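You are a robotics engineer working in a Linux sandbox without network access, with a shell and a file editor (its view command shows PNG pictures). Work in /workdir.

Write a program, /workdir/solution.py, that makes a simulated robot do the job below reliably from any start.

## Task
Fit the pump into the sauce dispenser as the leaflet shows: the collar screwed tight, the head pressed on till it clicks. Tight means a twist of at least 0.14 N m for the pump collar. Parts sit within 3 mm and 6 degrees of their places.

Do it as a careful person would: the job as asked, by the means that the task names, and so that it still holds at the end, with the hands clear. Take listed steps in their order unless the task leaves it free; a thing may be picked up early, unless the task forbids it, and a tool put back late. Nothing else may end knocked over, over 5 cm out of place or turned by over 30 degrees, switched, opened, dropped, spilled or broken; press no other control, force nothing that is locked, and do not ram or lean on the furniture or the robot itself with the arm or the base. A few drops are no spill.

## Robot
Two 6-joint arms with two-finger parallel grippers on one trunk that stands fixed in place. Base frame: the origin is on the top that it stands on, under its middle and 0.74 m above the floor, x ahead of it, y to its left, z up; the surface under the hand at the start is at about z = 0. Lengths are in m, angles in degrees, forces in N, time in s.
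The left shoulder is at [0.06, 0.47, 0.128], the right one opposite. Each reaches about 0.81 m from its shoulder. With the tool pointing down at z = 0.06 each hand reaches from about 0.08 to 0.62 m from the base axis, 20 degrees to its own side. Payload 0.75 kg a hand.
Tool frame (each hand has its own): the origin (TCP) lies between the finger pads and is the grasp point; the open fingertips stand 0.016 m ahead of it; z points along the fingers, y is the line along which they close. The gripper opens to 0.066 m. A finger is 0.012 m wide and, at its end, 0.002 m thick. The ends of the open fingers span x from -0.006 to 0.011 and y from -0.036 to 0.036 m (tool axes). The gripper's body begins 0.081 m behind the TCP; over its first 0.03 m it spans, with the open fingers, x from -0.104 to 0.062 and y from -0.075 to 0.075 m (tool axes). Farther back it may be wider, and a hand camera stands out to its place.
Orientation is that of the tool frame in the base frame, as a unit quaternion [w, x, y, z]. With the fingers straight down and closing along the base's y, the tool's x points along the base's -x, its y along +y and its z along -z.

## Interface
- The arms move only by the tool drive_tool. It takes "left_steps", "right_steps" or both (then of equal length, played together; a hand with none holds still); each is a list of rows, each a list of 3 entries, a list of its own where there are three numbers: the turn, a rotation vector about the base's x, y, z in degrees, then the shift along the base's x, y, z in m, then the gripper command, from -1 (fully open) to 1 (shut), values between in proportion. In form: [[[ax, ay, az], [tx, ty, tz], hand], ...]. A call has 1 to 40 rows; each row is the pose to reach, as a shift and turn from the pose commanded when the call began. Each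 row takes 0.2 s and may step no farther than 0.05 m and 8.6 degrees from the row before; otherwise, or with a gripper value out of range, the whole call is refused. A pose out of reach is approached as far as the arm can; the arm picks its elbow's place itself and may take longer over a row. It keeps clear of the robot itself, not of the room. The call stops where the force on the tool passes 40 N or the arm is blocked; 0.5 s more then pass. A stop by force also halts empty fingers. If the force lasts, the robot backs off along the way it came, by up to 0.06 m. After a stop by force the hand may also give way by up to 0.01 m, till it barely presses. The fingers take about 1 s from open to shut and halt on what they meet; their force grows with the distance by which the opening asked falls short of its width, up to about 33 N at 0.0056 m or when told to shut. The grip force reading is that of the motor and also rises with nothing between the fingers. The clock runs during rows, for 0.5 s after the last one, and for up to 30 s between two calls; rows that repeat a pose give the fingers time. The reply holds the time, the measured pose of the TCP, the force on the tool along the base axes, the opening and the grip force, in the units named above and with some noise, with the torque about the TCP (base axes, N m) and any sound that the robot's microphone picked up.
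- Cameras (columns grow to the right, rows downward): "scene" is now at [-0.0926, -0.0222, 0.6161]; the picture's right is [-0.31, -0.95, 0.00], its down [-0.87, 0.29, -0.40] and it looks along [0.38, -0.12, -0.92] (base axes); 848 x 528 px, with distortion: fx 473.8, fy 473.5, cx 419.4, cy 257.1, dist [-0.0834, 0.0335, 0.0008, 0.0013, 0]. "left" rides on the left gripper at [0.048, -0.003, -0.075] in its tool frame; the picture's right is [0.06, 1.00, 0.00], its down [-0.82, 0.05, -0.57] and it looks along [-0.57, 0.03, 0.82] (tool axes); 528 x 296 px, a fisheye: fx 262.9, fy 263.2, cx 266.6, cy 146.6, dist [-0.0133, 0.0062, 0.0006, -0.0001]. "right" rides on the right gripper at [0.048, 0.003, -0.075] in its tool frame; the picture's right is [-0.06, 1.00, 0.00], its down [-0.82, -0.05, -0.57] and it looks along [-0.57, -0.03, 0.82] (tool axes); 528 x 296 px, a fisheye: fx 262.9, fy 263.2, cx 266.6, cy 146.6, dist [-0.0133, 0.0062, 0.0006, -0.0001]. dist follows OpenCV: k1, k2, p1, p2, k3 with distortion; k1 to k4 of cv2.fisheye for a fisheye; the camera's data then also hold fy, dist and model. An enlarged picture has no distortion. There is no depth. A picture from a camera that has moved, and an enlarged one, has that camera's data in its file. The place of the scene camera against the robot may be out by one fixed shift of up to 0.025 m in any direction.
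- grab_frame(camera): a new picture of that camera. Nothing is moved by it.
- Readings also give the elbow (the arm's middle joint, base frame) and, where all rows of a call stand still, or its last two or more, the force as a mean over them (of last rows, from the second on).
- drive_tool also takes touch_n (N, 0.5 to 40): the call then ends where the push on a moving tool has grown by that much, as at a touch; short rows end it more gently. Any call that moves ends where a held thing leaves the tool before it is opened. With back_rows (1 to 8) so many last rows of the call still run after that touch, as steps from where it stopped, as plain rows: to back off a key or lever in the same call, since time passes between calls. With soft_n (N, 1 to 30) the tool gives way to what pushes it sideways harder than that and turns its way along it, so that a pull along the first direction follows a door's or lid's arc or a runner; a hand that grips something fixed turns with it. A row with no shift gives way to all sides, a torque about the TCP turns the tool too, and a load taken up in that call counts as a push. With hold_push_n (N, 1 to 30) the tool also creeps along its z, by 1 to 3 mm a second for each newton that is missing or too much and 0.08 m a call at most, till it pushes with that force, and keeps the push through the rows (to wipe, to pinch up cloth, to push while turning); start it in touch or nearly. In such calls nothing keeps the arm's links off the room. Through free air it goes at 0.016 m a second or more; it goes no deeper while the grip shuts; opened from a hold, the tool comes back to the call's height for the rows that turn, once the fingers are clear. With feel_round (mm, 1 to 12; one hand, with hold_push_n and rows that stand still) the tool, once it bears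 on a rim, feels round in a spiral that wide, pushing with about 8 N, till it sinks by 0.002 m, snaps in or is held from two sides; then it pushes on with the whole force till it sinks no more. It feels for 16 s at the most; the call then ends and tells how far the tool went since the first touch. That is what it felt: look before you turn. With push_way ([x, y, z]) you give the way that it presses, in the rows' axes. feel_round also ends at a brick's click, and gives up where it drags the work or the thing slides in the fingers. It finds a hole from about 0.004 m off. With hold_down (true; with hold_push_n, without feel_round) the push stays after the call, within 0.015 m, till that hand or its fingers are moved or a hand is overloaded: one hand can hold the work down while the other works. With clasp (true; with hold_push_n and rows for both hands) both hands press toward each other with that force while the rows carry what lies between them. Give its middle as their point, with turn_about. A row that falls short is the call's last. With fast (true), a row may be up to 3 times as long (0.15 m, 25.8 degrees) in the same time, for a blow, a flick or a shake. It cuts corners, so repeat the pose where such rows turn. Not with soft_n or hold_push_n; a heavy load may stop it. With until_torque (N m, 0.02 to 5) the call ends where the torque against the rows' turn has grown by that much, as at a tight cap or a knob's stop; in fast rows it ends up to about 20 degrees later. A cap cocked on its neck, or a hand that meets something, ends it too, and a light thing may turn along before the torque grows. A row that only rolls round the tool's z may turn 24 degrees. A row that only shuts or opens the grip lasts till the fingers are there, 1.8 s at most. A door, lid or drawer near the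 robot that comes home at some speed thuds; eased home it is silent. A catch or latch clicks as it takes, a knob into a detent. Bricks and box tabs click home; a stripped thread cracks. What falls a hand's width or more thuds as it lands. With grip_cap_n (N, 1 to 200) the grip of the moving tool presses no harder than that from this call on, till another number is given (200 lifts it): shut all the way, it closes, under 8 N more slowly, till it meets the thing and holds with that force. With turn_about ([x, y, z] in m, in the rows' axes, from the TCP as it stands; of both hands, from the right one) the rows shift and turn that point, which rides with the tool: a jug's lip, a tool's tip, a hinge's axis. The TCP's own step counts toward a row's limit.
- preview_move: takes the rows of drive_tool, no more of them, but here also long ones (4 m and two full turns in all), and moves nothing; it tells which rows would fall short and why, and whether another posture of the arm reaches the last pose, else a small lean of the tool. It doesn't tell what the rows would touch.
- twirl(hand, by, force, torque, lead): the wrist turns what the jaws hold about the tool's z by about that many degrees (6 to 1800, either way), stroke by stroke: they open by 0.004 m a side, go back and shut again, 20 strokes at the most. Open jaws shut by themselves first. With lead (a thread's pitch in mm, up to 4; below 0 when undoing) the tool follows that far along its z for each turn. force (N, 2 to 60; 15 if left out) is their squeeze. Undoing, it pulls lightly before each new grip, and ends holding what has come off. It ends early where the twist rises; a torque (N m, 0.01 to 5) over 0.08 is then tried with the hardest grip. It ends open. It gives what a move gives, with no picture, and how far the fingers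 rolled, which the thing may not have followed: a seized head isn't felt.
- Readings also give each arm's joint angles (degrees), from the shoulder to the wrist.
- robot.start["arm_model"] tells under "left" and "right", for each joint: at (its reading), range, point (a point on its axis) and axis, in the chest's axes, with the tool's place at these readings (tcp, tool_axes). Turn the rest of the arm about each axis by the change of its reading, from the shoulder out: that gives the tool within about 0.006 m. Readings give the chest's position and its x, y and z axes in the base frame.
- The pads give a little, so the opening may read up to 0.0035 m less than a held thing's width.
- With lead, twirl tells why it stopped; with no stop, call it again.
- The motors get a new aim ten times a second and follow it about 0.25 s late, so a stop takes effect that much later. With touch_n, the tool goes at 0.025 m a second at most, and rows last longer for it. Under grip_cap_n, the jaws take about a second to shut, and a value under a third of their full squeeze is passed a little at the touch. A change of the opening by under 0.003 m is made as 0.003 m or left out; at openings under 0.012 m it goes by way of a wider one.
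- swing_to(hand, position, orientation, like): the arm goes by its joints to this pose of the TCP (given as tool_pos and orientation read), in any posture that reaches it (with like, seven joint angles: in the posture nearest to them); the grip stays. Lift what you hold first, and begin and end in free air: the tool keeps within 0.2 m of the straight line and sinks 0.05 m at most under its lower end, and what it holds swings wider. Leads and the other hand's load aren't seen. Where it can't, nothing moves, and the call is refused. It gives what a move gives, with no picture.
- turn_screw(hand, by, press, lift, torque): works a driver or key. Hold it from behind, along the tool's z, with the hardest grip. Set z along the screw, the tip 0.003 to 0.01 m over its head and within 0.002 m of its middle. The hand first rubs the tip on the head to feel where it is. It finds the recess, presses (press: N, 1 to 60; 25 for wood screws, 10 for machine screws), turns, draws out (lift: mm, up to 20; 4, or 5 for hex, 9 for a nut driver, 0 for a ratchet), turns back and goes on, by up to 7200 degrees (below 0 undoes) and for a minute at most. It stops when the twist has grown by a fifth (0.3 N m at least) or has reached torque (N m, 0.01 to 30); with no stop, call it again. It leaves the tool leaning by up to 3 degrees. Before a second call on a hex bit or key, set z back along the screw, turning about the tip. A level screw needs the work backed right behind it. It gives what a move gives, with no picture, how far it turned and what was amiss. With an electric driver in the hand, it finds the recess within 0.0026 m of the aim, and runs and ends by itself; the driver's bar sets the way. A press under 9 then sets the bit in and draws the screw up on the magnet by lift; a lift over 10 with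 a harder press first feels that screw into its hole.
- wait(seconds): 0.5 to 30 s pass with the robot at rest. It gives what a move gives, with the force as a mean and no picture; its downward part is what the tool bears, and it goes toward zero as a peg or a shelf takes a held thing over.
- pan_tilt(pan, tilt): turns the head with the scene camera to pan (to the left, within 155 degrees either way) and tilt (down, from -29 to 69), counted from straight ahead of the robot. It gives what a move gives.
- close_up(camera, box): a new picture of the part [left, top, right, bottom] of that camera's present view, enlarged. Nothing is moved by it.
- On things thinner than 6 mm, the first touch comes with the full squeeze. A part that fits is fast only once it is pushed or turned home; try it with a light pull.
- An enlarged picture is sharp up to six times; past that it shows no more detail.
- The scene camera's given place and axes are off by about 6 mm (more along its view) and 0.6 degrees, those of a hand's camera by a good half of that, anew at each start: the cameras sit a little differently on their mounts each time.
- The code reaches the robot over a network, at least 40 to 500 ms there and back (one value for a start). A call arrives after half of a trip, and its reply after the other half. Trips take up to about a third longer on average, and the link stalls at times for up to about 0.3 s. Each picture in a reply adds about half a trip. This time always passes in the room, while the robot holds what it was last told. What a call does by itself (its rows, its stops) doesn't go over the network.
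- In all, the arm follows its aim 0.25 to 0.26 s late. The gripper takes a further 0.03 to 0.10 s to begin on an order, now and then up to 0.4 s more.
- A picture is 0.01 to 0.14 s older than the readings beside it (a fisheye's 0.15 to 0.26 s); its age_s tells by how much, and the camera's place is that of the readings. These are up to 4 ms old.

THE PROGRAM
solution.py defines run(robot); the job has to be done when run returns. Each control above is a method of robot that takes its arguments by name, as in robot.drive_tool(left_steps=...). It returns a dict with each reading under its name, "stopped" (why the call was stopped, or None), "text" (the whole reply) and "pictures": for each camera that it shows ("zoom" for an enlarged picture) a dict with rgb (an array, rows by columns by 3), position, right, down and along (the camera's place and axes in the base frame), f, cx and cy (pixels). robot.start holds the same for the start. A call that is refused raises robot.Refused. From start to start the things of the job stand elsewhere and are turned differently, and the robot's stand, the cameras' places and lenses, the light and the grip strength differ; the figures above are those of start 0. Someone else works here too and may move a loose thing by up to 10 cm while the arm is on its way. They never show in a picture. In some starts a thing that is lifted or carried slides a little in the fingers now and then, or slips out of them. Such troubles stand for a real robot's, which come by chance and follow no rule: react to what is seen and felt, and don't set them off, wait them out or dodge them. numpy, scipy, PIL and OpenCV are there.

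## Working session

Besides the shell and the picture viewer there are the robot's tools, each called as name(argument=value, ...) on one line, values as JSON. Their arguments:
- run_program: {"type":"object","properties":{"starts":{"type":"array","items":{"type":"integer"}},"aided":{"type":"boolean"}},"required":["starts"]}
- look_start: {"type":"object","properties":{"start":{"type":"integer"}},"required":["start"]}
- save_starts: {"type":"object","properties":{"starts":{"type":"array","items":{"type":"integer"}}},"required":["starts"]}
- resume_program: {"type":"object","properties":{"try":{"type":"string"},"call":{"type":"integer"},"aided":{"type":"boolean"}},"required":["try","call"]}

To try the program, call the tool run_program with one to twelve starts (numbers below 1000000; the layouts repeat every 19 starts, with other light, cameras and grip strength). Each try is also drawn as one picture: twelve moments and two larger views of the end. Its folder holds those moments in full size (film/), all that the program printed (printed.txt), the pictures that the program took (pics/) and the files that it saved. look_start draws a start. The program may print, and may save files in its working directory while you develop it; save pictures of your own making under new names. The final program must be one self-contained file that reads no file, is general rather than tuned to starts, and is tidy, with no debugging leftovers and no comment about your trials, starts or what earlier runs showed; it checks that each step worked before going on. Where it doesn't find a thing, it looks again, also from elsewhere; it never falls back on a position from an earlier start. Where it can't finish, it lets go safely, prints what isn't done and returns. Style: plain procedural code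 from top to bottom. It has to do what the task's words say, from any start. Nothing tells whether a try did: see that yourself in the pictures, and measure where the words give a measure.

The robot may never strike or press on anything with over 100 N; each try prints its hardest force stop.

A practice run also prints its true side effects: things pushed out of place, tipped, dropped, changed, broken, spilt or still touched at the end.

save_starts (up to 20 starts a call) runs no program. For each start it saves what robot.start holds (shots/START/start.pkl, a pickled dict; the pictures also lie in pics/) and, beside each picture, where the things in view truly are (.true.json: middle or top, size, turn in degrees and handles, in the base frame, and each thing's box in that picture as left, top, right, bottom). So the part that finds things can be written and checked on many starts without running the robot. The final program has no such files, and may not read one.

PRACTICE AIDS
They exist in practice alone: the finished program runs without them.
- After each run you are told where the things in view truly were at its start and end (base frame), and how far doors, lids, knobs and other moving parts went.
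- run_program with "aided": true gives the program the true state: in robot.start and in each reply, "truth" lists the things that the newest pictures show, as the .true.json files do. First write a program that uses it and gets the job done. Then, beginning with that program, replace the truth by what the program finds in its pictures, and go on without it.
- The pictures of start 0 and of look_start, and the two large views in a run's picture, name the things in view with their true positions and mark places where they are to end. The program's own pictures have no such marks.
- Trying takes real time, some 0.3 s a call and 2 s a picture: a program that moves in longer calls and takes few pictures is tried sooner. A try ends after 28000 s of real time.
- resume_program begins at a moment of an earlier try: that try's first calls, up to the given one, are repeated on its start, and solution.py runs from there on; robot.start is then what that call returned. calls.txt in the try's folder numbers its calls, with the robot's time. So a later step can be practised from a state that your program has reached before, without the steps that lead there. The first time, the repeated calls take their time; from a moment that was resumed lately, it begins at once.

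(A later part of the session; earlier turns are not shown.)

```bash
cd /workdir && cat src/g_run.py src/c_arm.py
```

```text
# ------------------------------------------------------------------ the job

def begin(robot):
    """Take in the first readings. The hands start with their command square to the base's axes, and sag from it."""
    for record in (now, things, fitted, held):
        record.clear()
    pictures = robot.start["pictures"]
    now.update(robot=robot, read={}, grip=dict.fromkeys(HANDS, -1.0), skew=dict.fromkeys(HANDS, np.eye(4)),
               scene_error=np.eye(4), scene_stated=stated_pose(pictures["scene"]), checked=set(), hand="left",
               touched=set(), troubles=[], goal=(None, None))
    take_readings(robot.start)
    now["aim"] = {hand: turn(rotvec(now["read"][hand][:3, :3].round())) for hand in HANDS}
    now["ordered"] = {hand: wrist_solution(hand, now["read"][hand]) for hand in HANDS}
    now["mount"] = {hand: inv(now["read"][hand]) @ stated_pose(pictures[hand]) for hand in HANDS}


def calibrate():
    """Check the three cameras against the robot's own body, and clear the scene camera's view."""
    for hand in HANDS:
        calibrated = calibrate_mount(hand)
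        park(hand)
        need(calibrated or calibrate_mount(hand), f"the {hand} camera does not show the fingers")
    take_readings(now["robot"].pan_tilt(pan=0, tilt=69))
    whole_scene()
    need(calibrate_scene(), "the scene camera does not show the foot of its mast")


def back_off():
    """After trouble: get the working hand free. It keeps a part that it holds, unless that is down on its seat."""
    hand = now["hand"]
    now["checked"].discard(hand)
    if not held:
        set_grip(hand, OPEN)
    elif "dispenser" in things:
        sideways, up, _, _ = offset(held_pose(), WAYS[held["name"]]["seat"])
        if sideways < 12 and up < 8:
            leave(held["name"])
    if tool_pose(hand)[2, 3] < 0.25:
        lift(hand)


def attempt(step, *arguments):
    """Carry out a step, beginning it again after trouble; True if it has worked."""
    now["troubles"].clear()
    for _ in range(6):
        try:
            if now["troubles"]:
                back_off()
            step(*arguments)
            return True
        except (RuntimeError, now["robot"].Refused) as trouble:
            print(f"Trouble: {trouble}.")
            now["troubles"].append(now["goal"])
    return False


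def clear_hands():
    """Leave nothing in the hands, and take them away from the work."""
    set_down()
    for hand in HANDS:
        need(park(hand), f"the {hand} hand can't get out of the way")
    need(not held, "there is no place to set the part down")


def run(robot):
    """Do the steps in the leaflet's order, as far as they work, and end with the hands clear."""
    begin(robot)
    steps = [("checking the cameras", calibrate),
             ("putting the barrel in", fit_part, "barrel"),
             ("putting the spring in", fit_part, "spring"),
             ("putting the plunger in", fit_part, "plunger"),
             ("putting the collar on", fit_part, "collar"),
             ("screwing the collar tight", screw_collar),
             ("pressing the head on", fit_head)]
    while steps and attempt(*steps[0][1:]):
        steps.pop(0)
    left_over = [step[0] for step in steps]
    if left_over:
        attempt(back_off)
    if not attempt(clear_hands):
        left_over.append("clearing the hands")
    if left_over:
        print("Not done: " + ", ".join(left_over) + ".")
    else:
        print("The pump is fitted: the collar is tight and the head has clicked on.")


# -------------------------------------------------------------------- arms

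UPPER_ARM, ELBOW_OFFSET, FOREARM, HAND_LENGTH = 0.3059, 11.31, 0.3, 0.1997
OPEN = 0.066
SLACK = np.array([0.19, 0.68, 0.47, 0.15, 0.25, 0.2])   # degrees by which friction holds each joint back


def take_readings(reply):
    """Keep a reply's readings; True if its call ran to the end."""
    now["reply"] = reply
    for hand in HANDS:
        w, x, y, z = reply[hand + "_orientation"]
        now["read"][hand] = frame(reply[hand + "_tool_pos"], Rotation.from_quat([x, y, z, w]).as_matrix())
    return not reply.get("stopped")


def skew(hand, angle):
    """How the tool truly lies from its reading, at an angle of the last joint."""
    return spin(-angle) @ now["skew"][hand] @ spin(angle)


def tool_pose(hand):
    """Where the tool truly is."""
    return now["read"][hand] @ skew(hand, joints_now(hand)[5])


def held_pose():
    return tool_pose(held["hand"]) @ held["pose"]


def as_read(hand, T):
    """What the readings say when the tool is truly at T."""
    q = wrist_solution(hand, T @ inv(skew(hand, wrist_solution(hand, T)[5])))
    return T @ inv(skew(hand, q[5]))


def opening(hand):
    return now["reply"][hand + "_gripper_width"]


def gripping(hand, name):
    """Whether the fingers stand as wide as the part is, less what the pads give."""
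    return abs(opening(hand) / MM + 1.2 - WAYS[name]["width"]) < 1.8


def holding(hand):
    return held.get("hand") == hand


def check_hold():
    """Report it if the fingers have lost their part. One that fell over the neck is looked for in its seat first."""
    name = held.get("name")
    if held and opening(held["hand"]) < WAYS[name]["width"] * MM / 2:
        if "dispenser" in things and offset(held_pose(), 0)[0] < 20:
            fitted[name] = rise(WAYS[name]["seat"] * MM)
        held.clear()
        need(False, f"the {name} has slipped out of the fingers")


def shoulder(hand):
    start = now["robot"].start
    return np.add(start["chest position"], start["arm_model"][hand]["point"][1])


def joints_now(hand):
    """The angles of the six joints that move, counted alike for both arms."""
    mirror = 1 if hand == "right" else -1
    return np.delete(now["reply"][hand + "_joint angles"], 2) * [mirror, 1, 1, mirror, 1, mirror]


def reading_at(hand, q):
    """The elbow's place and the tool's pose as they are read at six joint angles."""
    elbow = shoulder(hand) + UPPER_ARM * (rz(q[0]) @ ry(q[1] + ELBOW_OFFSET))[:, 2]
    fore = rz(q[0]) @ ry(q[1] + q[2])
    rotation = fore @ rz(q[3]) @ ry(q[4]) @ rz(q[5])
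    return elbow, frame(elbow + FOREARM * fore[:, 2] + HAND_LENGTH * rotation[:, 2], rotation)


def arm_at(hand, q):
    """The elbow's place and the tool's true pose at six joint angles."""
    elbow, T = reading_at(hand, q)
    return elbow, T @ skew(hand, q[5])


def wrist_solution(hand, T):
    """Joint angles that give a reading, with the elbow up and the wrist bent down."""
    wrist = T[:3, 3] - HAND_LENGTH * T[:3, 2] - shoulder(hand)
    d = np.clip(norm(wrist), 0.02, UPPER_ARM + FOREARM - 1e-5)
    lean = np.degrees(np.arctan2(norm(wrist[:2]), wrist[2]))
    upper, fore = (np.degrees(np.arccos((a * a + d * d - b * b) / (2 * a * d)))
                   for a, b in ((UPPER_ARM, FOREARM), (FOREARM, UPPER_ARM)))
    W = (rz(bearing(wrist)) @ ry(lean + fore)).T @ T[:3, :3]
    return np.array([bearing(wrist), lean - upper - ELBOW_OFFSET, upper + fore + ELBOW_OFFSET,
                     bearing(W[:, 2]), angle_between(W[:, 2], UP), bearing([-W[2, 0], W[2, 1]])])


def joints_for(hand, T):
    """Joint angles for a tool pose, away from their limits; None if there are none."""
    q = wrist_solution(hand, as_read(hand, T))
    within = (q > [-165, -98, 27, -140, 12, -168]) & (q < [165, 66, 166, 140, 123, 168])
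    return q if within.all() else None


def hand_spheres(width):
    """Spheres (x, y, z, radius in the tool frame) that cover the gripper."""
    spheres = [(0.003, s * (width / 2 + 0.8 * r), z, r) for s in (1, -1)
               for z, r in ((0.011, 0.005), (0, 0.008), (-0.015, 0.012), (-0.035, 0.017), (-0.06, 0.021))]
    spheres += [(x, y, -0.099, 0.02) for x in (-0.03, 0.007, 0.044) for y in np.linspace(-0.057, 0.057, 5)]
    spheres += [(x, y, z, 0.02) for x in (-0.058, -0.086) for y in (-0.025, 0.025) for z in (-0.099, -0.13)]
    return np.array(spheres + [(0.048, 0, -0.08, 0.014)] + [(0, 0, z, 0.045) for z in (-0.135, -0.17, -0.2)])


def fixed_parts():
    """The camera's mast, its foot and the feet of the arms."""
    mast = dict(step=40, tubes=[(0, 17, 0, 560)]), frame([0.016, 0, 0], ry(-16.4))
    plate = dict(step=20, rings=[(56, 38)], tubes=[(0, 50, 0, 38), (0, 45, 0, 65)]), np.eye(4)
    foot = dict(step=20, rings=[(110, 15)], lines=polygon((-215, -60, 0), (-215, 60, 0), (-215, 0, 70)),
                tubes=[(0, 105, 0, 15), (0, 65, 0, 165)], hulls=[box((-205, -50, 0), (0, 50, 70))])
    return [mast, plate] + [(foot, frame(shoulder(hand) * [1, 1, 0])) for hand in HANDS]


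def furnishings(*without):
    """Everything that stands on the table, as (shape, pose)."""
    found = fixed_parts()
    for name, T in things.items():
        if name not in without:
            found += placed(model_of(name), T)
    return [(shape, at) for shape, at in found if not any(shape is SHAPES.get(name) for name in without)]


def obstacles(*without):
    """The furnishings as (shape, inverse pose)."""
    return [(shape, inv(T)) for shape, T in furnishings(*without)]


def clearance(hand, q, around, width=OPEN, load=None, fingertips=True):
    """How far (m) the arm, and the load (points in the tool frame), stay from the table and the obstacles."""
    elbow, T = arm_at(hand, q)
    spheres = hand_spheres(width)[0 if fingertips else 10:]
    if load is not None:
        spheres = np.vstack([spheres, np.column_stack([load, np.zeros(len(load))])])
    wrist = T[:3, 3] - HAND_LENGTH * T[:3, 2]
    points = np.vstack([apply(T, spheres[:, :3]), np.linspace(wrist, elbow, 7)[1:]])
    radii = np.r_[spheres[:, 3], np.full(6, 0.035)]
    fine = radii < 0.009
    gaps = [distance_to(shape, apply(back, points) / MM) * MM - radii + 0.004 * fine for shape, back in around]
    upper_arm = np.linspace(shoulder(hand), elbow, 8)[:6]
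    folded = norm(points[:len(spheres), None] - upper_arm, axis=2).min(1) - spheres[:, 3] - 0.03
    return min(np.min(gaps), folded.min(), (points[:, 2] - radii + 0.02 * fine).min())


def rows_for(hand, steps):
    """Steps (turn matrix, shift) as the robot takes them."""
    return {hand + "_steps": [[rotvec(rotation).tolist(), list(map(float, shift)), now["grip"][hand]]
                              for rotation, shift in steps]}


def send(hand, steps, **options):
    """Play steps (turn matrix, shift) from the commanded pose; False if the move was stopped."""
    sag = now["aim"][hand] @ now["read"][hand][:3, :3].T
    done = take_readings(now["robot"].drive_tool(**rows_for(hand, steps), **options))
    now["aim"][hand] = turn(rotvec(steps[-1][0] @ now["aim"][hand] if done else sag @ now["read"][hand][:3, :3]))
    if not done:
        now["ordered"][hand] = wrist_solution(hand, now["read"][hand])
    check_hold()
    return done


def drive(hand, poses, **options):
    """Run through poses a row apart and come to rest, leading each joint by its slack; False if stopped."""
    q = wrist_solution(hand, now["read"][hand])
    lead = np.clip(now["ordered"][hand] - q, -SLACK, SLACK)
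    orders = [reading_at(hand, q + lead)[1]]
    for T in poses + poses[-1:]:
        last, q = q, wrist_solution(hand, as_read(hand, T))
        lead = np.clip(lead + SLACK * (q - last) / 0.025, -SLACK, SLACK)
        orders += line(orders[-1], reading_at(hand, q + lead)[1], 0.047, 8.2)
    now["ordered"][hand] = q + lead
    sag = now["aim"][hand] @ orders[0][:3, :3].T
    for i in range(0, len(orders) - 1, 40):
        if not send(hand, [(sag @ T[:3, :3] @ now["aim"][hand].T, T[:3, 3] - orders[i][:3, 3])
                           for T in orders[i + 1:i + 41]], **options):
            return False
    return True


def line(a, b, step, angle=5):
    """Poses from a to b, at most a step (m) and an angle apart."""
    shift, swing = b[:3, 3] - a[:3, 3], rotvec(b[:3, :3] @ a[:3, :3].T)
    n = int(max(norm(shift) / step, norm(swing) / angle)) + 1
    return [frame(a[:3, 3] + shift * k / n, turn(swing * k / n) @ a[:3, :3]) for k in range(1, n + 1)]


def glide(hand, T, step=0.015):
    """Move the tool straight to T."""
    return drive(hand, line(tool_pose(hand), T, step))


def settle(hand, T, sideways=0.6, height=1.5):
    """Bring the tool to T, and take out what the joints' friction leaves, to within so many mm."""
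    moved = glide(hand, T)
    for _ in range(5):
        at = tool_pose(hand)
        shift, swing = T[:3, 3] - at[:3, 3], rotvec(T[:3, :3] @ at[:3, :3].T)
        if not moved or (norm(shift[:2]) < sideways * MM and abs(shift[2]) < height * MM and norm(swing) < 0.7):
            break
        moved = drive(hand, [frame(at[:3, 3] + (0.8 * shift).clip(-0.004, 0.004),
                                   turn((0.7 * swing).clip(-2, 2)) @ at[:3, :3])])
    return moved


def bear_down(hand, T, depth):
    """Lower the command by a depth (m), and steer the yielding arm back onto the line and the lean of T."""
    at = tool_pose(hand)
    goal = frame(at[:3, 3] + (T[:3, 3] - at[:3, 3]) * [0.7, 0.7, 0] - depth * UP, T[:3, :3])
    return drive(hand, line(at, goal, 0.002))


def lower(hand, T):
    """Lower the tool to T by short steps, pushing only lightly on what holds it up, and take that push off again."""
    ahead = 0
    while ahead < 0.014 and tool_pose(hand)[2, 3] > T[2, 3] + 0.0015:
        height = tool_pose(hand)[2, 3]
        depth = np.clip(height - T[2, 3], 0.003, 0.005)
        if not bear_down(hand, T, depth):
            return
        ahead += depth - (height - tool_pose(hand)[2, 3])
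    if ahead > 0.009:
        bear_down(hand, T, 0.007 - ahead)


def set_grip(hand, width, force=200):
    """Move the fingers to a width (m), squeezing with no more than a force (N)."""
    now["grip"][hand] = float(np.clip(1 - 2 * width / OPEN, -1, 1))
    send(hand, [(np.eye(3), np.zeros(3))] * 2, grip_cap_n=force)


def joint_path(hand, stations):
    """Joint angles, a row apart, through the stations."""
    path = []
    for a, b in zip(stations, stations[1:]):
        fine = [arm_at(hand, q)[1] for q in np.linspace(a, b, 9)]
        rows = max(max(norm(U[:3, 3] - V[:3, 3]) / 0.038, norm(rotvec(U[:3, :3] @ V[:3, :3].T)) / 7.5)
                   for U, V in zip(fine, fine[1:]))
        path += list(np.linspace(a, b, int(8 * rows) + 2)[1:])
    return path


def inward(hand, T):
    """The level direction from T to the hand's shoulder."""
    return unit((shoulder(hand) - T[:3, 3]) * [1, 1, 0])


def raised(hand, T, height, draw):
    """Joint angles for T lifted to a height and drawn in toward the shoulder, by more where the arm is too short."""
    for more in (0, 0.04, 0.08, 0.13, 0.2, -0.05, -0.1):
        q = joints_for(hand, frame(UP * (height - T[2, 3]) + (draw + more) * inward(hand, T)) @ T)
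        if q is not None:
            return q
    return None


def route(hand, q_from, q_to, load=None, width=OPEN):
    """The shortest of a few paths between two postures that keeps clear of things, or else the clearest."""
    around = obstacles()
    ends = [(arm_at(hand, q)[1], q) for q in (q_from, q_to)]
    wanted = min([0.025] + [clearance(hand, q, around, width, load) - 0.002 for _, q in ends])
    best = (-1, None)
    for draw, height in product((0, 0.1, 0.24), (0, 0.2, 0.25, 0.3, 0.36, 0.42)):
        over = [raised(hand, T, height, draw) for T, _ in ends if T[2, 3] < height - 0.01]
        path = joint_path(hand, [q_from] + [q for q in over if q is not None] + [q_to])
        gap = min(clearance(hand, q, around, width, load) for q in path)
        if gap >= wanted:
            return path
        best = max(best, (gap, path), key=lambda b: b[0])
    return best[1] if best[0] > 0 else None


def travel(hand, T):
    """Take the tool, and what it holds, to T through free air; False if it didn't get there."""
    goal = joints_for(hand, T)
    if goal is None:
        return False
    now["goal"] = hand, goal
    for _ in range(2):
        load = extent(model_of(held["name"]), held["pose"])[::20] if holding(hand) else None
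        path = route(hand, joints_now(hand), goal, load, opening(hand))
        if path is None or not drive(hand, [arm_at(hand, q)[1] for q in path]):
            return False
        at = tool_pose(hand)
        if norm(at[:3, 3] - T[:3, 3]) < 0.02 and norm(rotvec(at[:3, :3] @ T[:3, :3].T)) < 6:
            return True
    return False


def within_reach(hand, T):
    """Whether the robot itself finds that the arm gets to T, and a little nearer in, without meeting its body."""
    path = route(hand, joints_now(hand), joints_for(hand, rise(0.045) @ T))
    if path is None:
        return False
    poses = [reading_at(hand, q)[1] for q in path[::-(len(path) // 30 + 1)][::-1]]
    poses += [as_read(hand, frame(draw * inward(hand, T)) @ T) for draw in (0, 0.008)]
    at = now["read"][hand]
    steps = [(U[:3, :3] @ at[:3, :3].T, U[:3, 3] - at[:3, 3]) for U in poses]
    return "fall short" not in now["robot"].preview_move(**rows_for(hand, steps))["text"]


def tool_rotation(heading, pitch):
    """Fingers down and closing level, tipped forward by pitch along a heading."""
    return rz(heading) @ ry(180 - pitch)


def park(hand):
    """Take a hand out of the way, high on its own side."""
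    T = frame(shoulder(hand) * [1, 1, 0] + [0.24, 0, 0.35], tool_rotation(0, 0))
    return norm(tool_pose(hand)[:3, 3] - T[:3, 3]) < 0.03 or travel(hand, T)
```

```bash
cd /workdir && cat src/a_base.py src/b_vision.py
```

```text
"""Fit the pump into the sauce dispenser: barrel, spring, plunger, collar, head.

The things are found with the scene camera and measured by fitting the edges of
their shapes to enlarged pictures. Each part is taken and set in under the eye
of the hand's camera, which sees the part and its seat in the same picture, so
that the errors of the arm's readings cancel.

Poses are 4 x 4 matrices in metres; shapes are in millimetres, z up from the foot.
"""
from itertools import product

import cv2
import numpy as np
from scipy.spatial.transform import Rotation

MM = 0.001
HANDS = ("left", "right")
UP = np.array([0.0, 0.0, 1.0])
inv = np.linalg.inv
norm = np.linalg.norm

now = {}       # the robot, its last reply, what the hands do and hold, the corrections of readings
things = {}    # name -> pose, for everything that stands free in the room
fitted = {}    # name -> pose on the dispenser, for the parts that are in
held = {}      # of the part in a hand: its name, the hand, and its pose in the tool frame


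def need(condition, trouble):
    if not condition:
        raise RuntimeError(trouble)


# ---------------------------------------------------------------- geometry

def unit(v):
    return v / (norm(v, axis=-1, keepdims=True) + 1e-12)


def frame(position=(0, 0, 0), rotation=np.eye(3)):
    T = np.eye(4)
    T[:3, :3], T[:3, 3] = rotation, position
    return T


def turn(vector):
    return Rotation.from_rotvec(vector, degrees=True).as_matrix()


def rotvec(rotation):
    return Rotation.from_matrix(rotation).as_rotvec(degrees=True)


def rz(angle):
    c, s = np.cos(np.radians(angle)), np.sin(np.radians(angle))
    return np.array([[c, -s, 0], [s, c, 0], [0, 0, 1]])


def ry(angle):
    c, s = np.cos(np.radians(angle)), np.sin(np.radians(angle))
    return np.array([[c, 0, s], [0, 1, 0], [-s, 0, c]])


def spin(angle):
    return frame(rotation=rz(angle))


def rise(height):
    return frame(UP * height)


def apply(T, points):
    return np.asarray(points) @ T[:3, :3].T + T[:3, 3]


def bearing(vector):
    return np.degrees(np.arctan2(vector[1], vector[0]))


def wrap(angle):
    return (angle + 180) % 360 - 180


def angle_between(a, b):
    return np.degrees(np.arccos(np.clip(unit(a) @ unit(b), -1, 1)))


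def with_axis(T, axis):
    """The pose T, tipped the shortest way till its z lies along axis."""
    return frame(T[:3, 3], turn(unit(np.cross(T[:3, 2], axis)) * angle_between(T[:3, 2], axis)) @ T[:3, :3])


# ------------------------------------------------------------------ shapes
# rings (radius, z), lines (from, to) and rods (from, to, radius) give edges, sampled every
# step; tubes (bore, radius, foot, top) and hulls (half-spaces) are the solid; grain is the
# finest detail that the shape is true to.

def hull(*planes):
    """A convex solid, from planes (a, b, c, d) that keep it within a x + b y + c z < d."""
    planes = np.array(planes, float)
    return planes / norm(planes[:, :3], axis=1, keepdims=True)


def box(low, high):
    return hull(*np.column_stack([np.vstack([np.eye(3), -np.eye(3)]), np.r_[high, np.negative(low)]]))


def polygon(*corners):
    return list(zip(corners, corners[1:] + corners[:1]))


def rectangle(x, y, z):
    return polygon((-x, -y, z), (x, -y, z), (x, y, z), (-x, y, z))


def fingers(width):
    """The two fingers and the gripper's body, in the tool frame."""
    y = width / MM / 2
    lines, hulls = [], [box((-50, -75, -200), (40, 75, -81))]
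    for s in (1, -1):
        lines += [((8.2, s * y, 15.8), end) for end in ((-2.1, s * y, 15.8), (13.8, s * (y + 10.3), -10))]
        lines += [((-2.1, s * y, 15.8), (-10.9, s * (y + 1.5), -20))]
        hulls.append(hull((0, -s, 0, -y - 0.5), (0, s, 0.5, y + 11.5), (0, s, 0, y + 42), (1, 0, 0.21, 12.3),
                          (-1, 0, 0.24, 6.5), (0, 0, 1, 16.5), (0, 0, -1, 81)))
    return dict(step=0.5, lines=lines, hulls=hulls)


SHAPES = {
    "dispenser": dict(step=2, lines=rectangle(62, 75, 102), rings=[(22, 102), (22, 118.8), (16.7, 120)],
                      tubes=[(15.5, 22, 102, 118.8)], hulls=[box((-62, -75, 0), (62, 75, 102))]),
    "block": dict(step=3, lines=rectangle(95, 32, 36), hulls=[box((-95, -32, 0), (95, 32, 36))]),
    "leaflet": dict(step=8, grain=1.5,
                    lines=[((x, -93, 2), (x, 53, 265)) for x in (-211, -101, -1, 100, 210)]
                    + [((-210, y, z), (210, y, z)) for y, z in ((-93, 2), (-25, 124), (53, 265))],
                    hulls=[hull((0, -263, 146, 24751), (1, 0, 0, 210), (-1, 0, 0, 211), (0, 1, 0, 97),
                                (0, 0, 1, 265), (0, 0, -1, 0))]),
    "barrel": dict(step=1.2, rings=[(6, 0), (14.75, 43.8), (20, 92), (20, 95), (16, 112), (13, 112), (11.5, 110.6)],
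                   tubes=[(0, 6, 0, 40), (0, 14.75, 43.8, 48), (11.5, 14.75, 48, 92), (11.5, 20, 92, 95),
                          (11.5, 16, 95, 111.9)]),
    "spring": dict(step=1, grain=0.35, rings=[(9.6, 0.9), (9.6, 38.9), (8.2, 38.2)], tubes=[(8, 9.85, 2, 38)]),
    "plunger": dict(step=0.7, rings=[(11.1, 1), (11.1, 14.2), (11.1, 16.1), (11.1, 21), (6.5, 48.5), (4.5, 56.8),
                                     (3.3, 58)],
                    tubes=[(0, 11.1, 1, 21), (0, 6.5, 21, 48.5), (0, 4.5, 48.5, 56.8)]),
    "collar": dict(step=1.2, rings=[(25.7, 0), (26.3, 36.75), (25.15, 38), (7, 38)],
                   tubes=[(22.5, 25.7, 0, 4), (22.5, 26.5, 4, 33), (7, 26.3, 33, 36.75), (7, 25.15, 36.75, 38)]),
    "head": dict(step=1, rings=[(17, 0), (17, 21.4), (14.5, 24)], rods=[((0, -20, 15.8), (0, -58, 12.6), 4.5)],
                 tubes=[(0, 17, 0, 21.4), (0, 14.5, 21.4, 24)], hulls=[box((-3, -72, 9), (3, 0, 17))]),
}


def distance_to(shape, points):
    """A lower bound on the distance (mm) from points to a shape's solid."""
    found = [(points @ h[:, :3].T - h[:, 3]).max(1) for h in shape.get("hulls", ())]
    for _, radius, foot, top in shape.get("tubes", ()):
        side = norm(points[:, :2], axis=1) - radius
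        end = np.maximum(foot - points[:, 2], points[:, 2] - top)
        found.append(np.minimum(np.maximum(side, end), 0) + np.hypot(np.maximum(side, 0), np.maximum(end, 0)))
    return np.min(found, axis=0)


def hidden(shape, points, eye):
    """Which points the shape's solid hides from the eye."""
    ray = eye - points
    ray = np.where(np.abs(ray) < 1e-9, 1e-9, ray)
    skin = 0.15
    out = np.zeros(len(points), bool)
    for bore, radius, foot, top in shape.get("tubes", ()):
        ends = np.clip(np.sort((np.array([foot + skin, top - skin]) - points[:, 2:]) / ray[:, 2:]), 0, 1)
        nearest = np.clip(-(points[:, :2] * ray[:, :2]).sum(1) / (ray[:, :2] ** 2).sum(1), *ends.T)
        r = [norm(points[:, :2] + t[:, None] * ray[:, :2], axis=1) for t in (nearest, *ends.T)]
        out |= (ends[:, 1] > ends[:, 0]) & (r[0] < radius - skin) & (np.maximum(r[1], r[2]) > bore + skin)
    for h in shape.get("hulls", ()):
        rate = ray @ h[:, :3].T + 1e-12
        t = (h[:, 3] - skin - points @ h[:, :3].T) / rate
        out |= np.where(rate < 0, t, 0).max(1).clip(0) < np.where(rate > 0, t, 1).min(1).clip(None, 1)
    return out


def curves(shape, eye):
    """Points and tangents along the edges and limbs of a shape, as seen from the eye."""
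    step, points, tangents = shape["step"], [], []
    for radius, z in shape.get("rings", ()):
        a = np.linspace(0, 2 * np.pi, int(2 * np.pi * radius / step) + 6, endpoint=False)
        points.append(np.column_stack([radius * np.cos(a), radius * np.sin(a), np.full(len(a), z)]))
        tangents.append(np.column_stack([-np.sin(a), np.cos(a), 0 * a]))
    lines = [np.array(ends, float) for ends in shape.get("lines", ())]
    rods = [((0, 0, foot), (0, 0, top), radius) for _, radius, foot, top in shape.get("tubes", ())]
    for a, b, radius in rods + shape.get("rods", []):
        ends = np.array([a, b], float)
        along = unit(ends[1] - ends[0])
        out = eye - ends[0] - along * ((eye - ends[0]) @ along)
        c = radius / (norm(out) + 1e-9)
        if c < 0.98:
            lines += [ends + radius * (unit(out) * c + s * np.cross(along, unit(out)) * np.sqrt(1 - c * c))
                      for s in (1, -1)]
    for a, b in lines:
        n = int(norm(b - a) / step) + 1
        points.append(a + np.outer((np.arange(n) + 0.5) / n, b - a))
        tangents.append(np.tile(unit(b - a), (n, 1)))
    return np.vstack(points), np.vstack(tangents)


def extent(model, T):
    """Points (m) that span a model: a list of (shape, pose within the model)."""
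    return np.vstack([apply(T @ at, curves(shape, np.array([900.0, 0, 400]))[0] * MM) for shape, at in model])


def model_of(name):
    """A thing as a list of (shape, pose within it); the dispenser comes with the parts that show on it."""
    parts = [(SHAPES[part], at) for part, at in fitted.items() if name == "dispenser" and part != "spring"]
    return [(SHAPES[name], np.eye(4))] + parts


def placed(model, T):
    return [(shape, T @ at) for shape, at in model]


# ------------------------------------------------------------------ vision

def stated_pose(picture):
    """A camera's pose as its picture gives it: x right, y down, z along the view."""
    axes = np.column_stack([picture["right"], picture["down"], picture["along"]])
    return frame(picture["position"], Rotation.from_matrix(axes).as_matrix())


def camera_pose(camera):
    """A camera's pose with the corrections found so far."""
    if camera == "scene":
        return now["scene_error"] @ now["scene_stated"]
    return tool_pose(camera) @ now["mount"][camera]


def frame_pixels(camera, points):
    """Where points lie in the camera's own, distorted frame, and which are inside it."""
    lens = now["robot"].start["pictures"][camera]
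    c = apply(inv(camera_pose(camera)), points)
    r = norm(c[:, :2], axis=1) + 1e-9
    t = np.arctan2(r, c[:, 2])
    if lens.get("model") != "fisheye":
        t = np.tan(np.minimum(t, 1.0))
    k = lens.get("dist", (0, 0))
    pixels = c[:, :2] * (t * (1 + k[0] * t ** 2 + k[1] * t ** 4) / r)[:, None] * lens["f"] + [lens["cx"], lens["cy"]]
    size = np.array(lens["rgb"].shape[1::-1])
    return pixels, ((pixels > 0) & (pixels < size)).all(1), size


def enlarge(camera, area):
    """An enlarged picture of an area of the frame, with its gradients and the camera's pose."""
    reply = now["robot"].close_up(camera=camera, box=[int(round(v)) for v in area])
    picture = dict(reply["pictures"]["zoom"], camera=camera)
    if camera == "scene":
        now["scene_stated"] = stated_pose(picture)
    picture["T"] = camera_pose(camera)
    return add_gradients(picture)


def whole_scene():
    return enlarge("scene", np.r_[0, 0, frame_pixels("scene", UP[None])[2]])


def add_gradients(picture):
    """Give a picture the gradients of its three colours, and the level of their noise."""
    image = cv2.GaussianBlur(np.sqrt(picture["rgb"].astype(np.float32) / 255 + 0.01), (0, 0), 1.0)
    picture["gx"] = cv2.Sobel(image, cv2.CV_32F, 1, 0, scale=0.125)
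    picture["gy"] = cv2.Sobel(image, cv2.CV_32F, 0, 1, scale=0.125)
    picture["noise"] = 2.5 * np.sqrt(np.median((picture["gx"] ** 2 + picture["gy"] ** 2).sum(2))) + 0.001
    return picture


def picture_of(camera, points, margin):
    """An enlarged picture that shows the points with a margin (m); None if they are out of view."""
    spread = np.vstack([points + margin * s * axis for axis in camera_pose(camera)[:3, :2].T for s in (1, -1)])
    pixels, inside, size = frame_pixels(camera, spread)
    if inside.mean() < 0.15:
        return None
    low, high = pixels[inside].min(0), pixels[inside].max(0)
    half = np.maximum((high - low) / 2, size / 12)
    middle = np.clip((low + high) / 2, half, size - half)
    return enlarge(camera, np.r_[middle - half, middle + half])


def project(picture, points):
    """Where points lie in an enlarged picture."""
    c = (points - picture["T"][:3, 3]) @ picture["T"][:3, :3]
    return c[..., :2] / np.maximum(c[..., 2:], 1e-3) * picture["f"] + [picture["cx"], picture["cy"]]


def outline(model, T, picture, blockers=()):
    """The model's visible edge points: in the room, in the picture, and their normals there."""
    eye = picture["T"][:3, 3]
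    points, tangents = [], []
    for shape, at in placed(model, T):
        p, t = curves(shape, apply(inv(at), eye) / MM)
        points.append(apply(at, p * MM))
        tangents.append(t @ at[:3, :3].T)
    points, tangents = np.vstack(points), np.vstack(tangents)
    pixels = project(picture, points)
    seen = ((pixels > 3) & (pixels < np.array(picture["rgb"].shape[1::-1]) - 4)).all(1)
    for shape, at in placed(model, T) + list(blockers):
        seen &= ~hidden(shape, apply(inv(at), points) / MM, apply(inv(at), eye) / MM)
    along = unit(project(picture, points + tangents * 1e-4) - pixels)
    return points[seen], pixels[seen], np.column_stack([-along[:, 1], along[:, 0]])[seen]


def nearest_edges(picture, pixels, normals, reach):
    """Along each normal, the offset of the best edge within reach (px), and how clear it is."""
    offsets = np.arange(-reach - 0.5, reach + 0.51, 0.5)
    along = normals[:, ::-1] * [1, -1]
    gx = gy = 0
    for slide in (-1.5, 0, 1.5):
        at = ((pixels + slide * along)[:, None] + offsets[:, None] * normals[:, None]).astype(np.float32)
        gx = gx + cv2.remap(picture["gx"], at, None, cv2.INTER_LINEAR) / 3
        gy = gy + cv2.remap(picture["gy"], at, None, cv2.INTER_LINEAR) / 3
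    across, lengthwise = (norm(gx * d[:, None, :1] + gy * d[:, None, 1:], axis=2) for d in (normals, along))
    clear = (across ** 2 - 3 * lengthwise ** 2) / (across ** 2 + lengthwise ** 2 + picture["noise"] ** 2)
    a, b, c = across[:, :-2], across[:, 1:-1], across[:, 2:]
    clear = clear[:, 1:-1].clip(0) * ((b >= a) & (b > c))
    best = np.arange(len(b)), np.argmax(clear * b ** 0.25 * np.exp(-(offsets[1:-1] / reach) ** 2), 1)
    between = np.clip(0.25 * (a - c)[best] / np.minimum((a - 2 * b + c)[best], -1e-9), -0.25, 0.25)
    return offsets[1:-1][best[1]] + between, clear[best]


def fit(model, T, picture, doubt, blockers=(), reaches=(10, 6, 4, 3, 2, 2), expected=None):
    """The pose that lays the model's edges on the picture's, and the share of them that match.

    doubt is how far the expected pose may be off: sideways and in height (mm), in tilt and in turn (degrees).
    """
    expected = T if expected is None else expected
    prior = np.diag(np.repeat(np.r_[np.multiply(doubt[:2], MM), np.radians(doubt[2:])], [2, 1, 2, 1]) ** -2.0)
    for reach in reaches:
        points, pixels, normals = outline(model, T, picture, blockers)
        if len(points) < 20:
            return T, 0.0
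        offsets, clear = nearest_edges(picture, pixels, normals, reach)
        J = np.column_stack([((project(picture, points + 1e-5 * e) - pixels) * normals).sum(1) / 1e-5
                             for e in np.eye(3)])
        J = np.hstack([J, np.cross(points - T[:3, 3], J)])
        pull = np.r_[expected[:3, 3] - T[:3, 3], np.radians(rotvec(expected[:3, :3] @ T[:3, :3].T))]
        step = np.zeros(6)
        for spread in reach / np.array([1, 2, 3, 4]):
            weight = 0.25 * clear / (1 + ((offsets - J @ step) / spread) ** 2) ** 2
            step = np.linalg.solve(J.T @ (J * weight[:, None]) + prior, J.T @ (weight * offsets) + prior @ pull)
        T = frame(T[:3, 3] + step[:3], turn(np.degrees(step[3:])) @ T[:3, :3])
    return T, float(np.mean(clear * np.exp(-(offsets - J @ step) ** 2)))


def edge_directions(picture, blur):
    """Two maps that tell how strongly, and which way, an edge runs near each pixel."""
    if ("edges", blur) not in picture:
        gx, gy = picture["gx"], picture["gy"]
        xx, yy, xy = (gx * gx).sum(2), (gy * gy).sum(2), (gx * gy).sum(2)
        maps = np.dstack([xx - yy, 2 * xy]) / (xx + yy + 2 * picture["noise"] ** 2)[..., None]
        picture["edges", blur] = cv2.GaussianBlur(maps.astype(np.float32), (0, 0), blur)
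    return picture["edges", blur]


def sweep(model, T, picture, span, blockers=(), keep=3):
    """The best few shifts of the model within span (m), as (score, pose)."""
    points, _, normals = outline(model, T, picture, blockers)
    if len(points) < 20:
        return []
    every = max(1, len(points) // 120)
    points, normals = points[::every], normals[::every]
    ray = points.mean(0) - picture["T"][:3, 3]
    pixel = norm(ray) / picture["f"]
    stride = max(1.5, span / pixel / 28)
    size = norm(points - points.mean(0), axis=1).max()
    across = np.arange(-span, span + 1e-9, stride * pixel)
    layers = int(np.clip(span / (1.5 * stride * pixel * norm(ray) / size), 1, 4))
    grid = np.stack(np.meshgrid(across, across, np.linspace(-span, span, 2 * layers + 1) * 0.7), -1).reshape(-1, 3)
    shifts = grid @ with_axis(picture["T"], ray)[:3, :3].T
    at = project(picture, points + shifts[:, None]).astype(np.float32)
    maps = edge_directions(picture, round(stride * 0.8, 1))
    wanted = np.column_stack([normals[:, 0] ** 2 - normals[:, 1] ** 2, 2 * normals[:, 0] * normals[:, 1]])
    score = (cv2.remap(maps, at, None, cv2.INTER_NEAREST) * wanted).sum(2).mean(1)
    found = []
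    for _ in range(keep):
        i = score.argmax()
        found.append((score[i], frame(shifts[i]) @ T))
        score[norm(grid[:, :2] - grid[i, :2], axis=1) < 3 * stride * pixel] = -1
    return found


def coarsened(picture, model, T):
    """The picture with no finer detail than the model is true to."""
    grain = min(shape.get("grain", 0.12) for shape, _ in model) * MM
    k = norm(T[:3, 3] - picture["T"][:3, 3]) / grain / picture["f"]
    if k > 0.9:
        return picture
    return add_gradients(dict(rgb=cv2.resize(picture["rgb"], None, fx=k, fy=k, interpolation=cv2.INTER_AREA),
                              T=picture["T"], f=picture["f"] * k,
                              cx=(picture["cx"] + 0.5) * k - 0.5, cy=(picture["cy"] + 0.5) * k - 0.5))


def match(model, T, picture, span, doubt, blockers=()):
    """Search for the model within span (m) of T, then fit it: its pose and the share of edges that match."""
    if picture is None:
        return T, 0.0
    picture = coarsened(picture, model, T)
    starts = [T] + [start for _, start in sweep(model, T, picture, span, blockers)]
    rough = [fit(model, start, picture, doubt, blockers, (16, 10, 6, 4, 3), T) for start in starts]
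    rough.append(fit(model, T, picture, doubt, blockers, (4, 3, 3)))
    best, _ = max(rough, key=lambda found: found[1] - 0.03 * (norm(found[0][:3, 3] - T[:3, 3]) / span) ** 2)
    return fit(model, best, picture, doubt, blockers, (4, 3, 2, 2), T)


def in_the_way(*without):
    """All that may hide something from a camera: what stands on the table, the hands and what they hold."""
    found = furnishings(*without) + [(fingers(opening(hand)), tool_pose(hand)) for hand in HANDS]
    if held and held["name"] not in without:
        found.append((SHAPES[held["name"]], held_pose()))
    return found


def calibrate_scene():
    """Correct the place of the scene camera by where it sees the foot of its own mast."""
    model = [(dict(step=2, rings=[(50, 38)], hulls=[box((-60, -60, 0), (-30, 60, 40))]), frame([0.001, 0, 0]))]
    picture = picture_of("scene", extent(model, np.eye(4)), 0.045)
    seen, quality = match(model, np.eye(4), picture, 0.04, (25, 15, 0.01, 0.01))
    if quality > 0.45:
        now["scene_error"] = inv(seen) @ now["scene_error"]
    return quality > 0.45


def calibrate_mount(hand):
    """Correct the place of a hand's camera by where it sees its own fingers."""
    model, T = [(dict(fingers(opening(hand)), hulls=[]), np.eye(4))], tool_pose(hand)
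    picture = picture_of(hand, extent(model, T), 0.008)
    seen, quality = match(model, T, picture, 0.012, (4, 4, 0.25, 0.25))
    if quality > 0.65:
        now["mount"][hand] = inv(seen) @ picture["T"]
    return quality > 0.65


def register(hand, seen, known):
    """Correct a hand's readings, so that what it saw at one pose lies at the pose where it is known to be."""
    wrist = spin(joints_now(hand)[5])
    error = wrist @ inv(now["read"][hand]) @ known @ inv(seen) @ tool_pose(hand) @ inv(wrist)
    if norm(error[:3, 3]) > 0.032 or norm(rotvec(error[:3, :3])) > 13:
        return False
    now["skew"][hand] = error
    return True
```

```bash
cd /workdir && cat src/e_plan.py src/z_debug.py; cat dev/ed.py dev/lg.sh dev/tr.sh dev/re2.py; ls runs | tail -20
```

```text
# ---------------------------------------------------------------- planning
# height: where the pads cross the part's axis; depth: how far along the tool that point lies; width: the
# part's width there; pitch: the tool's liked lean from the part's axis; steepest: the most lean with which
# the hand's camera sees the dispenser. Next come heights of the part's foot over the table: where it clears
# the dispenser, where it is centred by sight, where it is let go, and where it sits. stuck: how much higher,
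# and tipped by how much, it may rest when it has not gone home.

WAYS = {
    "barrel": dict(height=106, depth=9.5, width=32, pitch=23, steepest=48,
                   clear=136, centred=(84,), release=30, seat=28, stuck=[(22, 0), (42, 0)]),
    "spring": dict(height=30, depth=9, width=20, pitch=25, steepest=68,
                   clear=154, centred=(146,), release=123, seat=76, stuck=[(62, 0)]),
    "plunger": dict(height=39, depth=8, width=13, pitch=25, steepest=68,
                    clear=154, centred=(146,), release=119, seat=116, stuck=[(22, 0)]),
    "collar": dict(height=24, depth=5, width=53, pitch=25, steepest=58,
                   clear=191, centred=(183, 146, 134), release=118, seat=115, stuck=[(15, 0)]),
    "head": dict(height=13.5, depth=8, width=34, pitch=20, steepest=48,
                 clear=195, centred=(187, 179), release=164.5, seat=164.5, stuck=[(9, 15), (9, 30), (9, 45)]),
}
PITCHES = (0, 12, 24, 32, 39, 45, 55, 65)
THREAD, COLLAR_HOME = 3, 105.7   # mm: the collar's way in a turn, and the height of its foot when tight


def grasp_for(name, heading, pitch):
    """The tool's pose on a part, in the part's frame."""
    way, rotation = WAYS[name], tool_rotation(heading, pitch)
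    pad = [0 if name == "collar" else 2.5, 0, way["depth"]]
    return frame((UP * way["height"] - rotation @ pad) * MM, rotation)


def on_dispenser(height, yaw=0):
    """The pose of a part on the dispenser's axis, with its foot so many mm over the table."""
    return things["dispenser"] @ spin(yaw) @ rise(height * MM)


def shunned(hand, q):
    """A cost for postures near those in which the present step has met with trouble."""
    return 6 * sum(hand == other and np.abs(q - bad).max() < 30 for other, bad in now["troubles"])


def strain(hand, poses, around, width, margin=0.0):
    """How ill a run of tool poses suits the arm: 0 and up, infinite where it can't be done."""
    cost, last = 0, None
    for T in poses:
        q = joints_for(hand, T)
        if q is None or (last is not None and np.abs(q - last).max() > 70):
            return np.inf
        gap = clearance(hand, q, around, width) - margin
        if gap < 0.002:
            return np.inf
        cost = max(cost, (max(0, 0.03 - gap) / 0.012) ** 2 + (max(0, 55 - q[2]) / 15) ** 2
                   + (max(0, 32 - q[4]) / 9) ** 2 + (q[3] / 70) ** 2 + (q[5] / 130) ** 4 + shunned(hand, q))
        last = q
    return cost


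def pick_poses(T):
    """For a grasp pose T: the tool's poses to look from, to grip at and to lift to."""
    return [T @ rise(-0.055), T, rise(0.045) @ T]


def place_poses(name, hand, yaw, grasp):
    """The tool's poses to look from, far enough back to see the dispenser's top, to enter at and to let go at."""
    way = WAYS[name]
    entry = on_dispenser(way["clear"], yaw) @ grasp
    end = on_dispenser(way["release"], yaw) @ grasp
    eye, along, back = (entry @ now["mount"][hand])[:3, 3], entry[:3, 2], unit(entry[:3, 0] * [1, 1, 0])
    beyond = (things["dispenser"][:3, 3] - eye - along * (0.102 - eye[2]) / along[2]) @ back
    return [frame(max(0.045, beyond + 0.02) * back + 0.005 * UP) @ entry, entry, end]


def best_seat(name, hand, grasp, around):
    """The least strain with which the hand sets the part in, and the part's turn on the dispenser for it."""
    if angle_between(grasp[:3, 2], -UP) > WAYS[name]["steepest"]:
        return np.inf, 0
    return min((strain(hand, place_poses(name, hand, yaw, grasp), around, WAYS[name]["width"] * MM + 0.012), yaw)
               for yaw in ([0] if name == "head" else range(0, 360, 15)))


def best_grip(name, T):
    """The hand and the grasp for a part at T: one that serves to set it in if there is any, or else to move it."""
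    around, found = obstacles(name), []
    for hand, pitch in product(HANDS, PITCHES):
        lean = (abs(pitch - WAYS[name]["pitch"]) / 20) ** 2
        common = None if name == "head" else best_seat(name, hand, grasp_for(name, 0, pitch), around)[0]
        for heading in range(0, 360, 15):
            if name == "head" and abs(np.cos(np.radians(heading))) > 0.75:
                continue
            grasp = grasp_for(name, heading, pitch)
            cost = lean + strain(hand, pick_poses(T @ grasp), around, OPEN)
            if cost < np.inf:
                seating = best_seat(name, hand, grasp, around)[0] if common is None else common
                found.append((cost + min(seating, 50), hand, grasp))
    need(found, f"neither hand can take the {name}")
    plans = [plan[1:] for plan in sorted(found, key=lambda plan: plan[0])[:30]]
    return next(((hand, grasp) for hand, grasp in plans if within_reach(hand, T @ grasp)), plans[0])


def free_places(hand, grasp):
    """Upright poses on the table round the dispenser at which the hand can leave a part, the best first."""
    around, found = obstacles(), []
    middle = things["dispenser"][:3, 3] if "dispenser" in things else [0.25, 0, 0]
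    for distance, direction in product((0.17, 0.23, 0.3), range(0, 360, 20)):
        place = middle + rz(direction) @ [distance, 0, 0]
        room = min(distance_to(shape, apply(back, [place + 0.02 * UP]) / MM)[0] for shape, back in around)
        for yaw in range(0, 360, 30) if room > 60 and -0.1 < place[0] < 0.5 and abs(place[1]) < 0.4 else ():
            T = frame(place, rz(yaw))
            cost = strain(hand, pick_poses(T @ grasp), around, OPEN) + 10 * distance + 10 * abs(place[1]) + 200 / room
            if cost < np.inf:
                found.append((cost, T))
    return [T for _, T in sorted(found, key=lambda place: place[0])]


def stroke_plans():
    """Ways to turn the collar, the best first, as (cost, hand, the tool's pitch, its first heading, the arc)."""
    around, found = obstacles(), []
    headings = np.arange(720, 0, -10)
    for hand, pitch in product(HANDS, (0, 8, 15, 22, 30, 40)):
        free = {}
        for heading in headings[:36]:
            T = things["dispenser"] @ fitted["collar"] @ grasp_for("collar", heading, pitch)
            q, over = joints_for(hand, T), joints_for(hand, rise(0.05) @ T)
            if q is not None and over is not None and over[2] > 32 and abs(q[5]) < 150 and 20 < q[4] < 119:
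                if clearance(hand, q, around, fingertips=False) > 0.015:
                    free[heading % 360] = shunned(hand, over)
        in_a_row = 0
        for heading in headings:
            in_a_row = (in_a_row + 1) * (heading % 360 in free)
            if in_a_row > 6:
                arc = 10 * (in_a_row - 1)
                cost = 600 / arc + pitch / 6 + (hand != now["hand"]) / 2 + free[(heading + arc) % 360]
                found.append((cost, hand, pitch, heading + arc, arc))
    return sorted(found)


# ---- development hooks
import json, pickle, time, traceback
from PIL import Image
np.set_printoptions(precision=4,suppress=True,linewidth=200)
DBG={'n':0,'t0':time.time()}
_print=print
_log=open('log.txt','a')
def print(*a,**k):
    _print(*a,**k,file=_log); _log.flush()
    if a and isinstance(a[0],str) and a[0].startswith(DBG.get('echo',('Not done','The pump','Trouble'))): _print(*a)
def label(model):
    return '+'.join(next((k for k,v in SHAPES.items() if v is s),'other')[:4] for s,_ in model)
def mmv(v): return np.round(np.array(v)*1e3,1).tolist()
_match=match
def match(model,T,picture,span,doubt,blockers=()):
    t=time.process_time(); U,q=_match(model,T,picture,span,doubt,blockers)
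    if picture is not None:
        DBG['n']+=1
        pickle.dump(dict(jpg=cv2.imencode('.jpg',picture['rgb'],[1,95])[1],model=model,T=T,U=U,q=q,span=span,doubt=doubt,blockers=blockers,name=label(model),cam={k:picture[k] for k in('T','f','cx','cy','camera')}),open('ov_%03d.pkl'%DBG['n'],'wb'))
    print('    m#%d'%DBG['n'],picture and picture['camera'],label(model),'q %.2f'%q,'d',mmv(U[:3,3]-T[:3,3]),'rot',rotvec(U[:3,:3]@T[:3,:3].T).round(1).tolist(),'t=%.0f'%now['reply']['time'],'(%.1fs)'%(time.process_time()-t))
    return U,q
class Spy:
    def __init__(s,r): s.r=r; s.start=r.start; s.Refused=r.Refused; s.n=0
    def __getattr__(s,k):
        def f(**kw):
            s.n+=1; r=getattr(s.r,k)(**kw)
            if r.get('truth'): DBG['truth']=r['truth']
            with open('calls.pkl','ab') as out: pickle.dump((s.n,k,kw,{a:b for a,b in r.items() if a!='pictures'}),out)
            extra={a:b for a,b in r.items() if a not in s.start and a not in('truth',) and 'joints allow' not in a and 'of its own' not in a and 'mean force' not in a and a!='stops so far' and k!='preview_move'}
            if extra or r.get('stopped'): print('  call',s.n,k,r.get('stopped'),extra)
            return r
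        return f
def truth(name):
    for t in DBG.get('truth') or ():
        if name in t['name']: return [t[k] for k in('centre','yaw','tilt','foot_top_z')]
def traced(name,after=None,before=False):
    f=globals()[name]
    def g(*a,**k):
        args=[x for x in a if isinstance(x,(str,int,float))]
        if before: print('>',name,args,'call',now['robot'].n,'t=%.0f real=%.0f'%(now['reply']['time'],time.time()-DBG['t0']))
        r=f(*a,**k)
        if after: print('  <',name,args,after(r,*a))
        return r
    globals()[name]=g
def state(hand):
    r=now['reply']; return 'p %s F %s tw %.3f w %.1f/%.0f q6 %.0f'%(mmv(tool_pose(hand)[:3,3]),r[hand+'_contact_force'],twist(hand),opening(hand)*1e3,r[hand+'_finger_force'],r[hand+'_joint angles'][-1])
def rel(T):
    D=inv(things['dispenser'])@T; return 'rel %s tilt %s yaw %.1f'%(mmv(D[:3,3]),np.degrees(D[:2,2]).round(1),bearing(D[:,0]))
def snapshot():
    pickle.dump(dict(now={k:v for k,v in now.items() if k not in('robot','reply')},things=things,fitted=fitted,held=held,start=now['robot'].start),open('state_%d.pkl'%now['robot'].n,'wb'))
    return ''
for n in ('fit_part','screw_collar','fit_head','take','bring','set_down','check_hand','back_off','find_label','press','right_head','let_go','inspect','sink'): traced(n,before=True)
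traced('survey',lambda r:{k:mmv(v[:3,3])+[round(bearing(v[:,0]))] for k,v in things.items()})
traced('attempt',lambda r,*a:(r,snapshot()))
traced('best_grip',lambda r,n,T:(r[0],round(angle_between(r[1][:3,2],-UP)),joints_for(r[0],T@r[1]).round().tolist()))
traced('within_reach',lambda r,*a:r)
traced('stroke_plans',lambda r:r[:1])
traced('see_dispenser',lambda r,h,s:(rel(held_pose()) if held else '')+' skew %s %s '%(mmv(now['skew'][h][:3,3]),rotvec(now['skew'][h][:3,:3]).round(1))+state(h)+(' TRUTH %s'%truth(held['name']) if held and DBG.get('truth') else ''))
traced('lower',lambda r,h,T:'err %s '%mmv(tool_pose(h)[:3,3]-T[:3,3])+state(h))
traced('see_part',lambda r,h,n,z:(None if r is None else rel(r),truth(n)))
traced('close_in',lambda r,n,h,g,T:'err %s %s '%(mmv((inv(tool_pose(h))@r@g)[:3,3]),rotvec((inv(tool_pose(h))@r@g)[:3,:3]).round(1))+state(h))
traced('roll',lambda r,h,a:state(h)); traced('bear_down',lambda r,h,*a:state(h)+' lean %s'%np.degrees(tool_pose(h)[:2,2]).round(1))
traced('read_label',lambda r,p:(r,bearing(things['dispenser'][:,0])))
_travel=travel
def travel(h,T):
    r=_travel(h,T)
    if not r: print('  travel FAILED',h,mmv(T[:3,3]),state(h))
    return r
_run=run
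def run(robot):
    try: _run(Spy(robot))
    except Exception as e: print(traceback.format_exc()); _print("CRASH",repr(e))
    print('end real=%.0f'%(time.time()-DBG['t0']),'calls',now['robot'].n,'t',now['reply']['time'])
def resume(robot,path):
    S=pickle.load(open(path,'rb')); robot=Spy(robot); first=robot.start; robot.start=S['start']
    now.update(S['now'],robot=robot); things.update(S['things']); fitted.update(S['fitted']); held.update(S['held']); take_readings(first)
    return robot
def sub(p,old,new):
    s=open(p).read(); assert s.count(old)==1,(p,old,s.count(old)); open(p,'w').write(s.replace(old,new))
def between(p,a,b,new):
    s=open(p).read(); i=s.index(a); j=s.index(b,i) if b else len(s); open(p,'w').write(s[:i]+new+s[j:])
A,B,C,D,P,F,G,Z=['/workdir/src/'+n+'.py' for n in 'a_base b_vision c_arm d_search e_plan f_steps g_run z_debug'.split()]
#!/bin/bash
# lg.sh run from-pattern nlines [m]
f=/workdir/runs/$1/log.txt; n=$(grep -n -m1 -F "$2" $f | cut -d: -f1)
tail -n +${n:-1} $f | { if [ "$4" = m ]; then cat; else grep -v "m#"; fi; } | sed "s/np.float64//g; s/'//g; s/  */ /g; s/, /,/g" | cut -c1-${W:-250} | head -${3:-60}
#!/bin/bash
# tr.sh run before after : context round each Trouble
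grep -n -B${2:-10} -A${3:-3} "^Trouble" /workdir/runs/$1/log.txt | sed "s/np.float64//g; s/'//g; s/  */ /g; s/, /,/g" | cut -c1-${W:-210}
import re,glob,sys
for f in sorted(sum((glob.glob(f'runs/{p}_*/log.txt') for p in sys.argv[1:]),[])):
    s=open(f).read(); out=[]
    for m in re.finditer(r"> sink \['(\w+)'.*?(?=\n> |\nTrouble)",s,re.S):
        errs=re.findall(r"< lower \['\w+'\] err \[(.*?)\]",m.group(0))
        out.append(m.group(1)[:2]+':'+'/'.join(e.split(',')[2].strip() for e in errs))
    print(f[5:-8],' '.join(out),'| snaps',len(re.findall("snap",s)),'| trouble',len(re.findall('Trouble',s)),'|',re.findall(r'end real.*',s))
045_start117
045_start118
045_start119
045_start120
045_start121
045_start122
046_start10
046_start3
047_start10
047_start12
047_start16
047_start3
047_start5
047_start7
048_start10
048_start12
048_start16
048_start3
048_start5
048_start7
```

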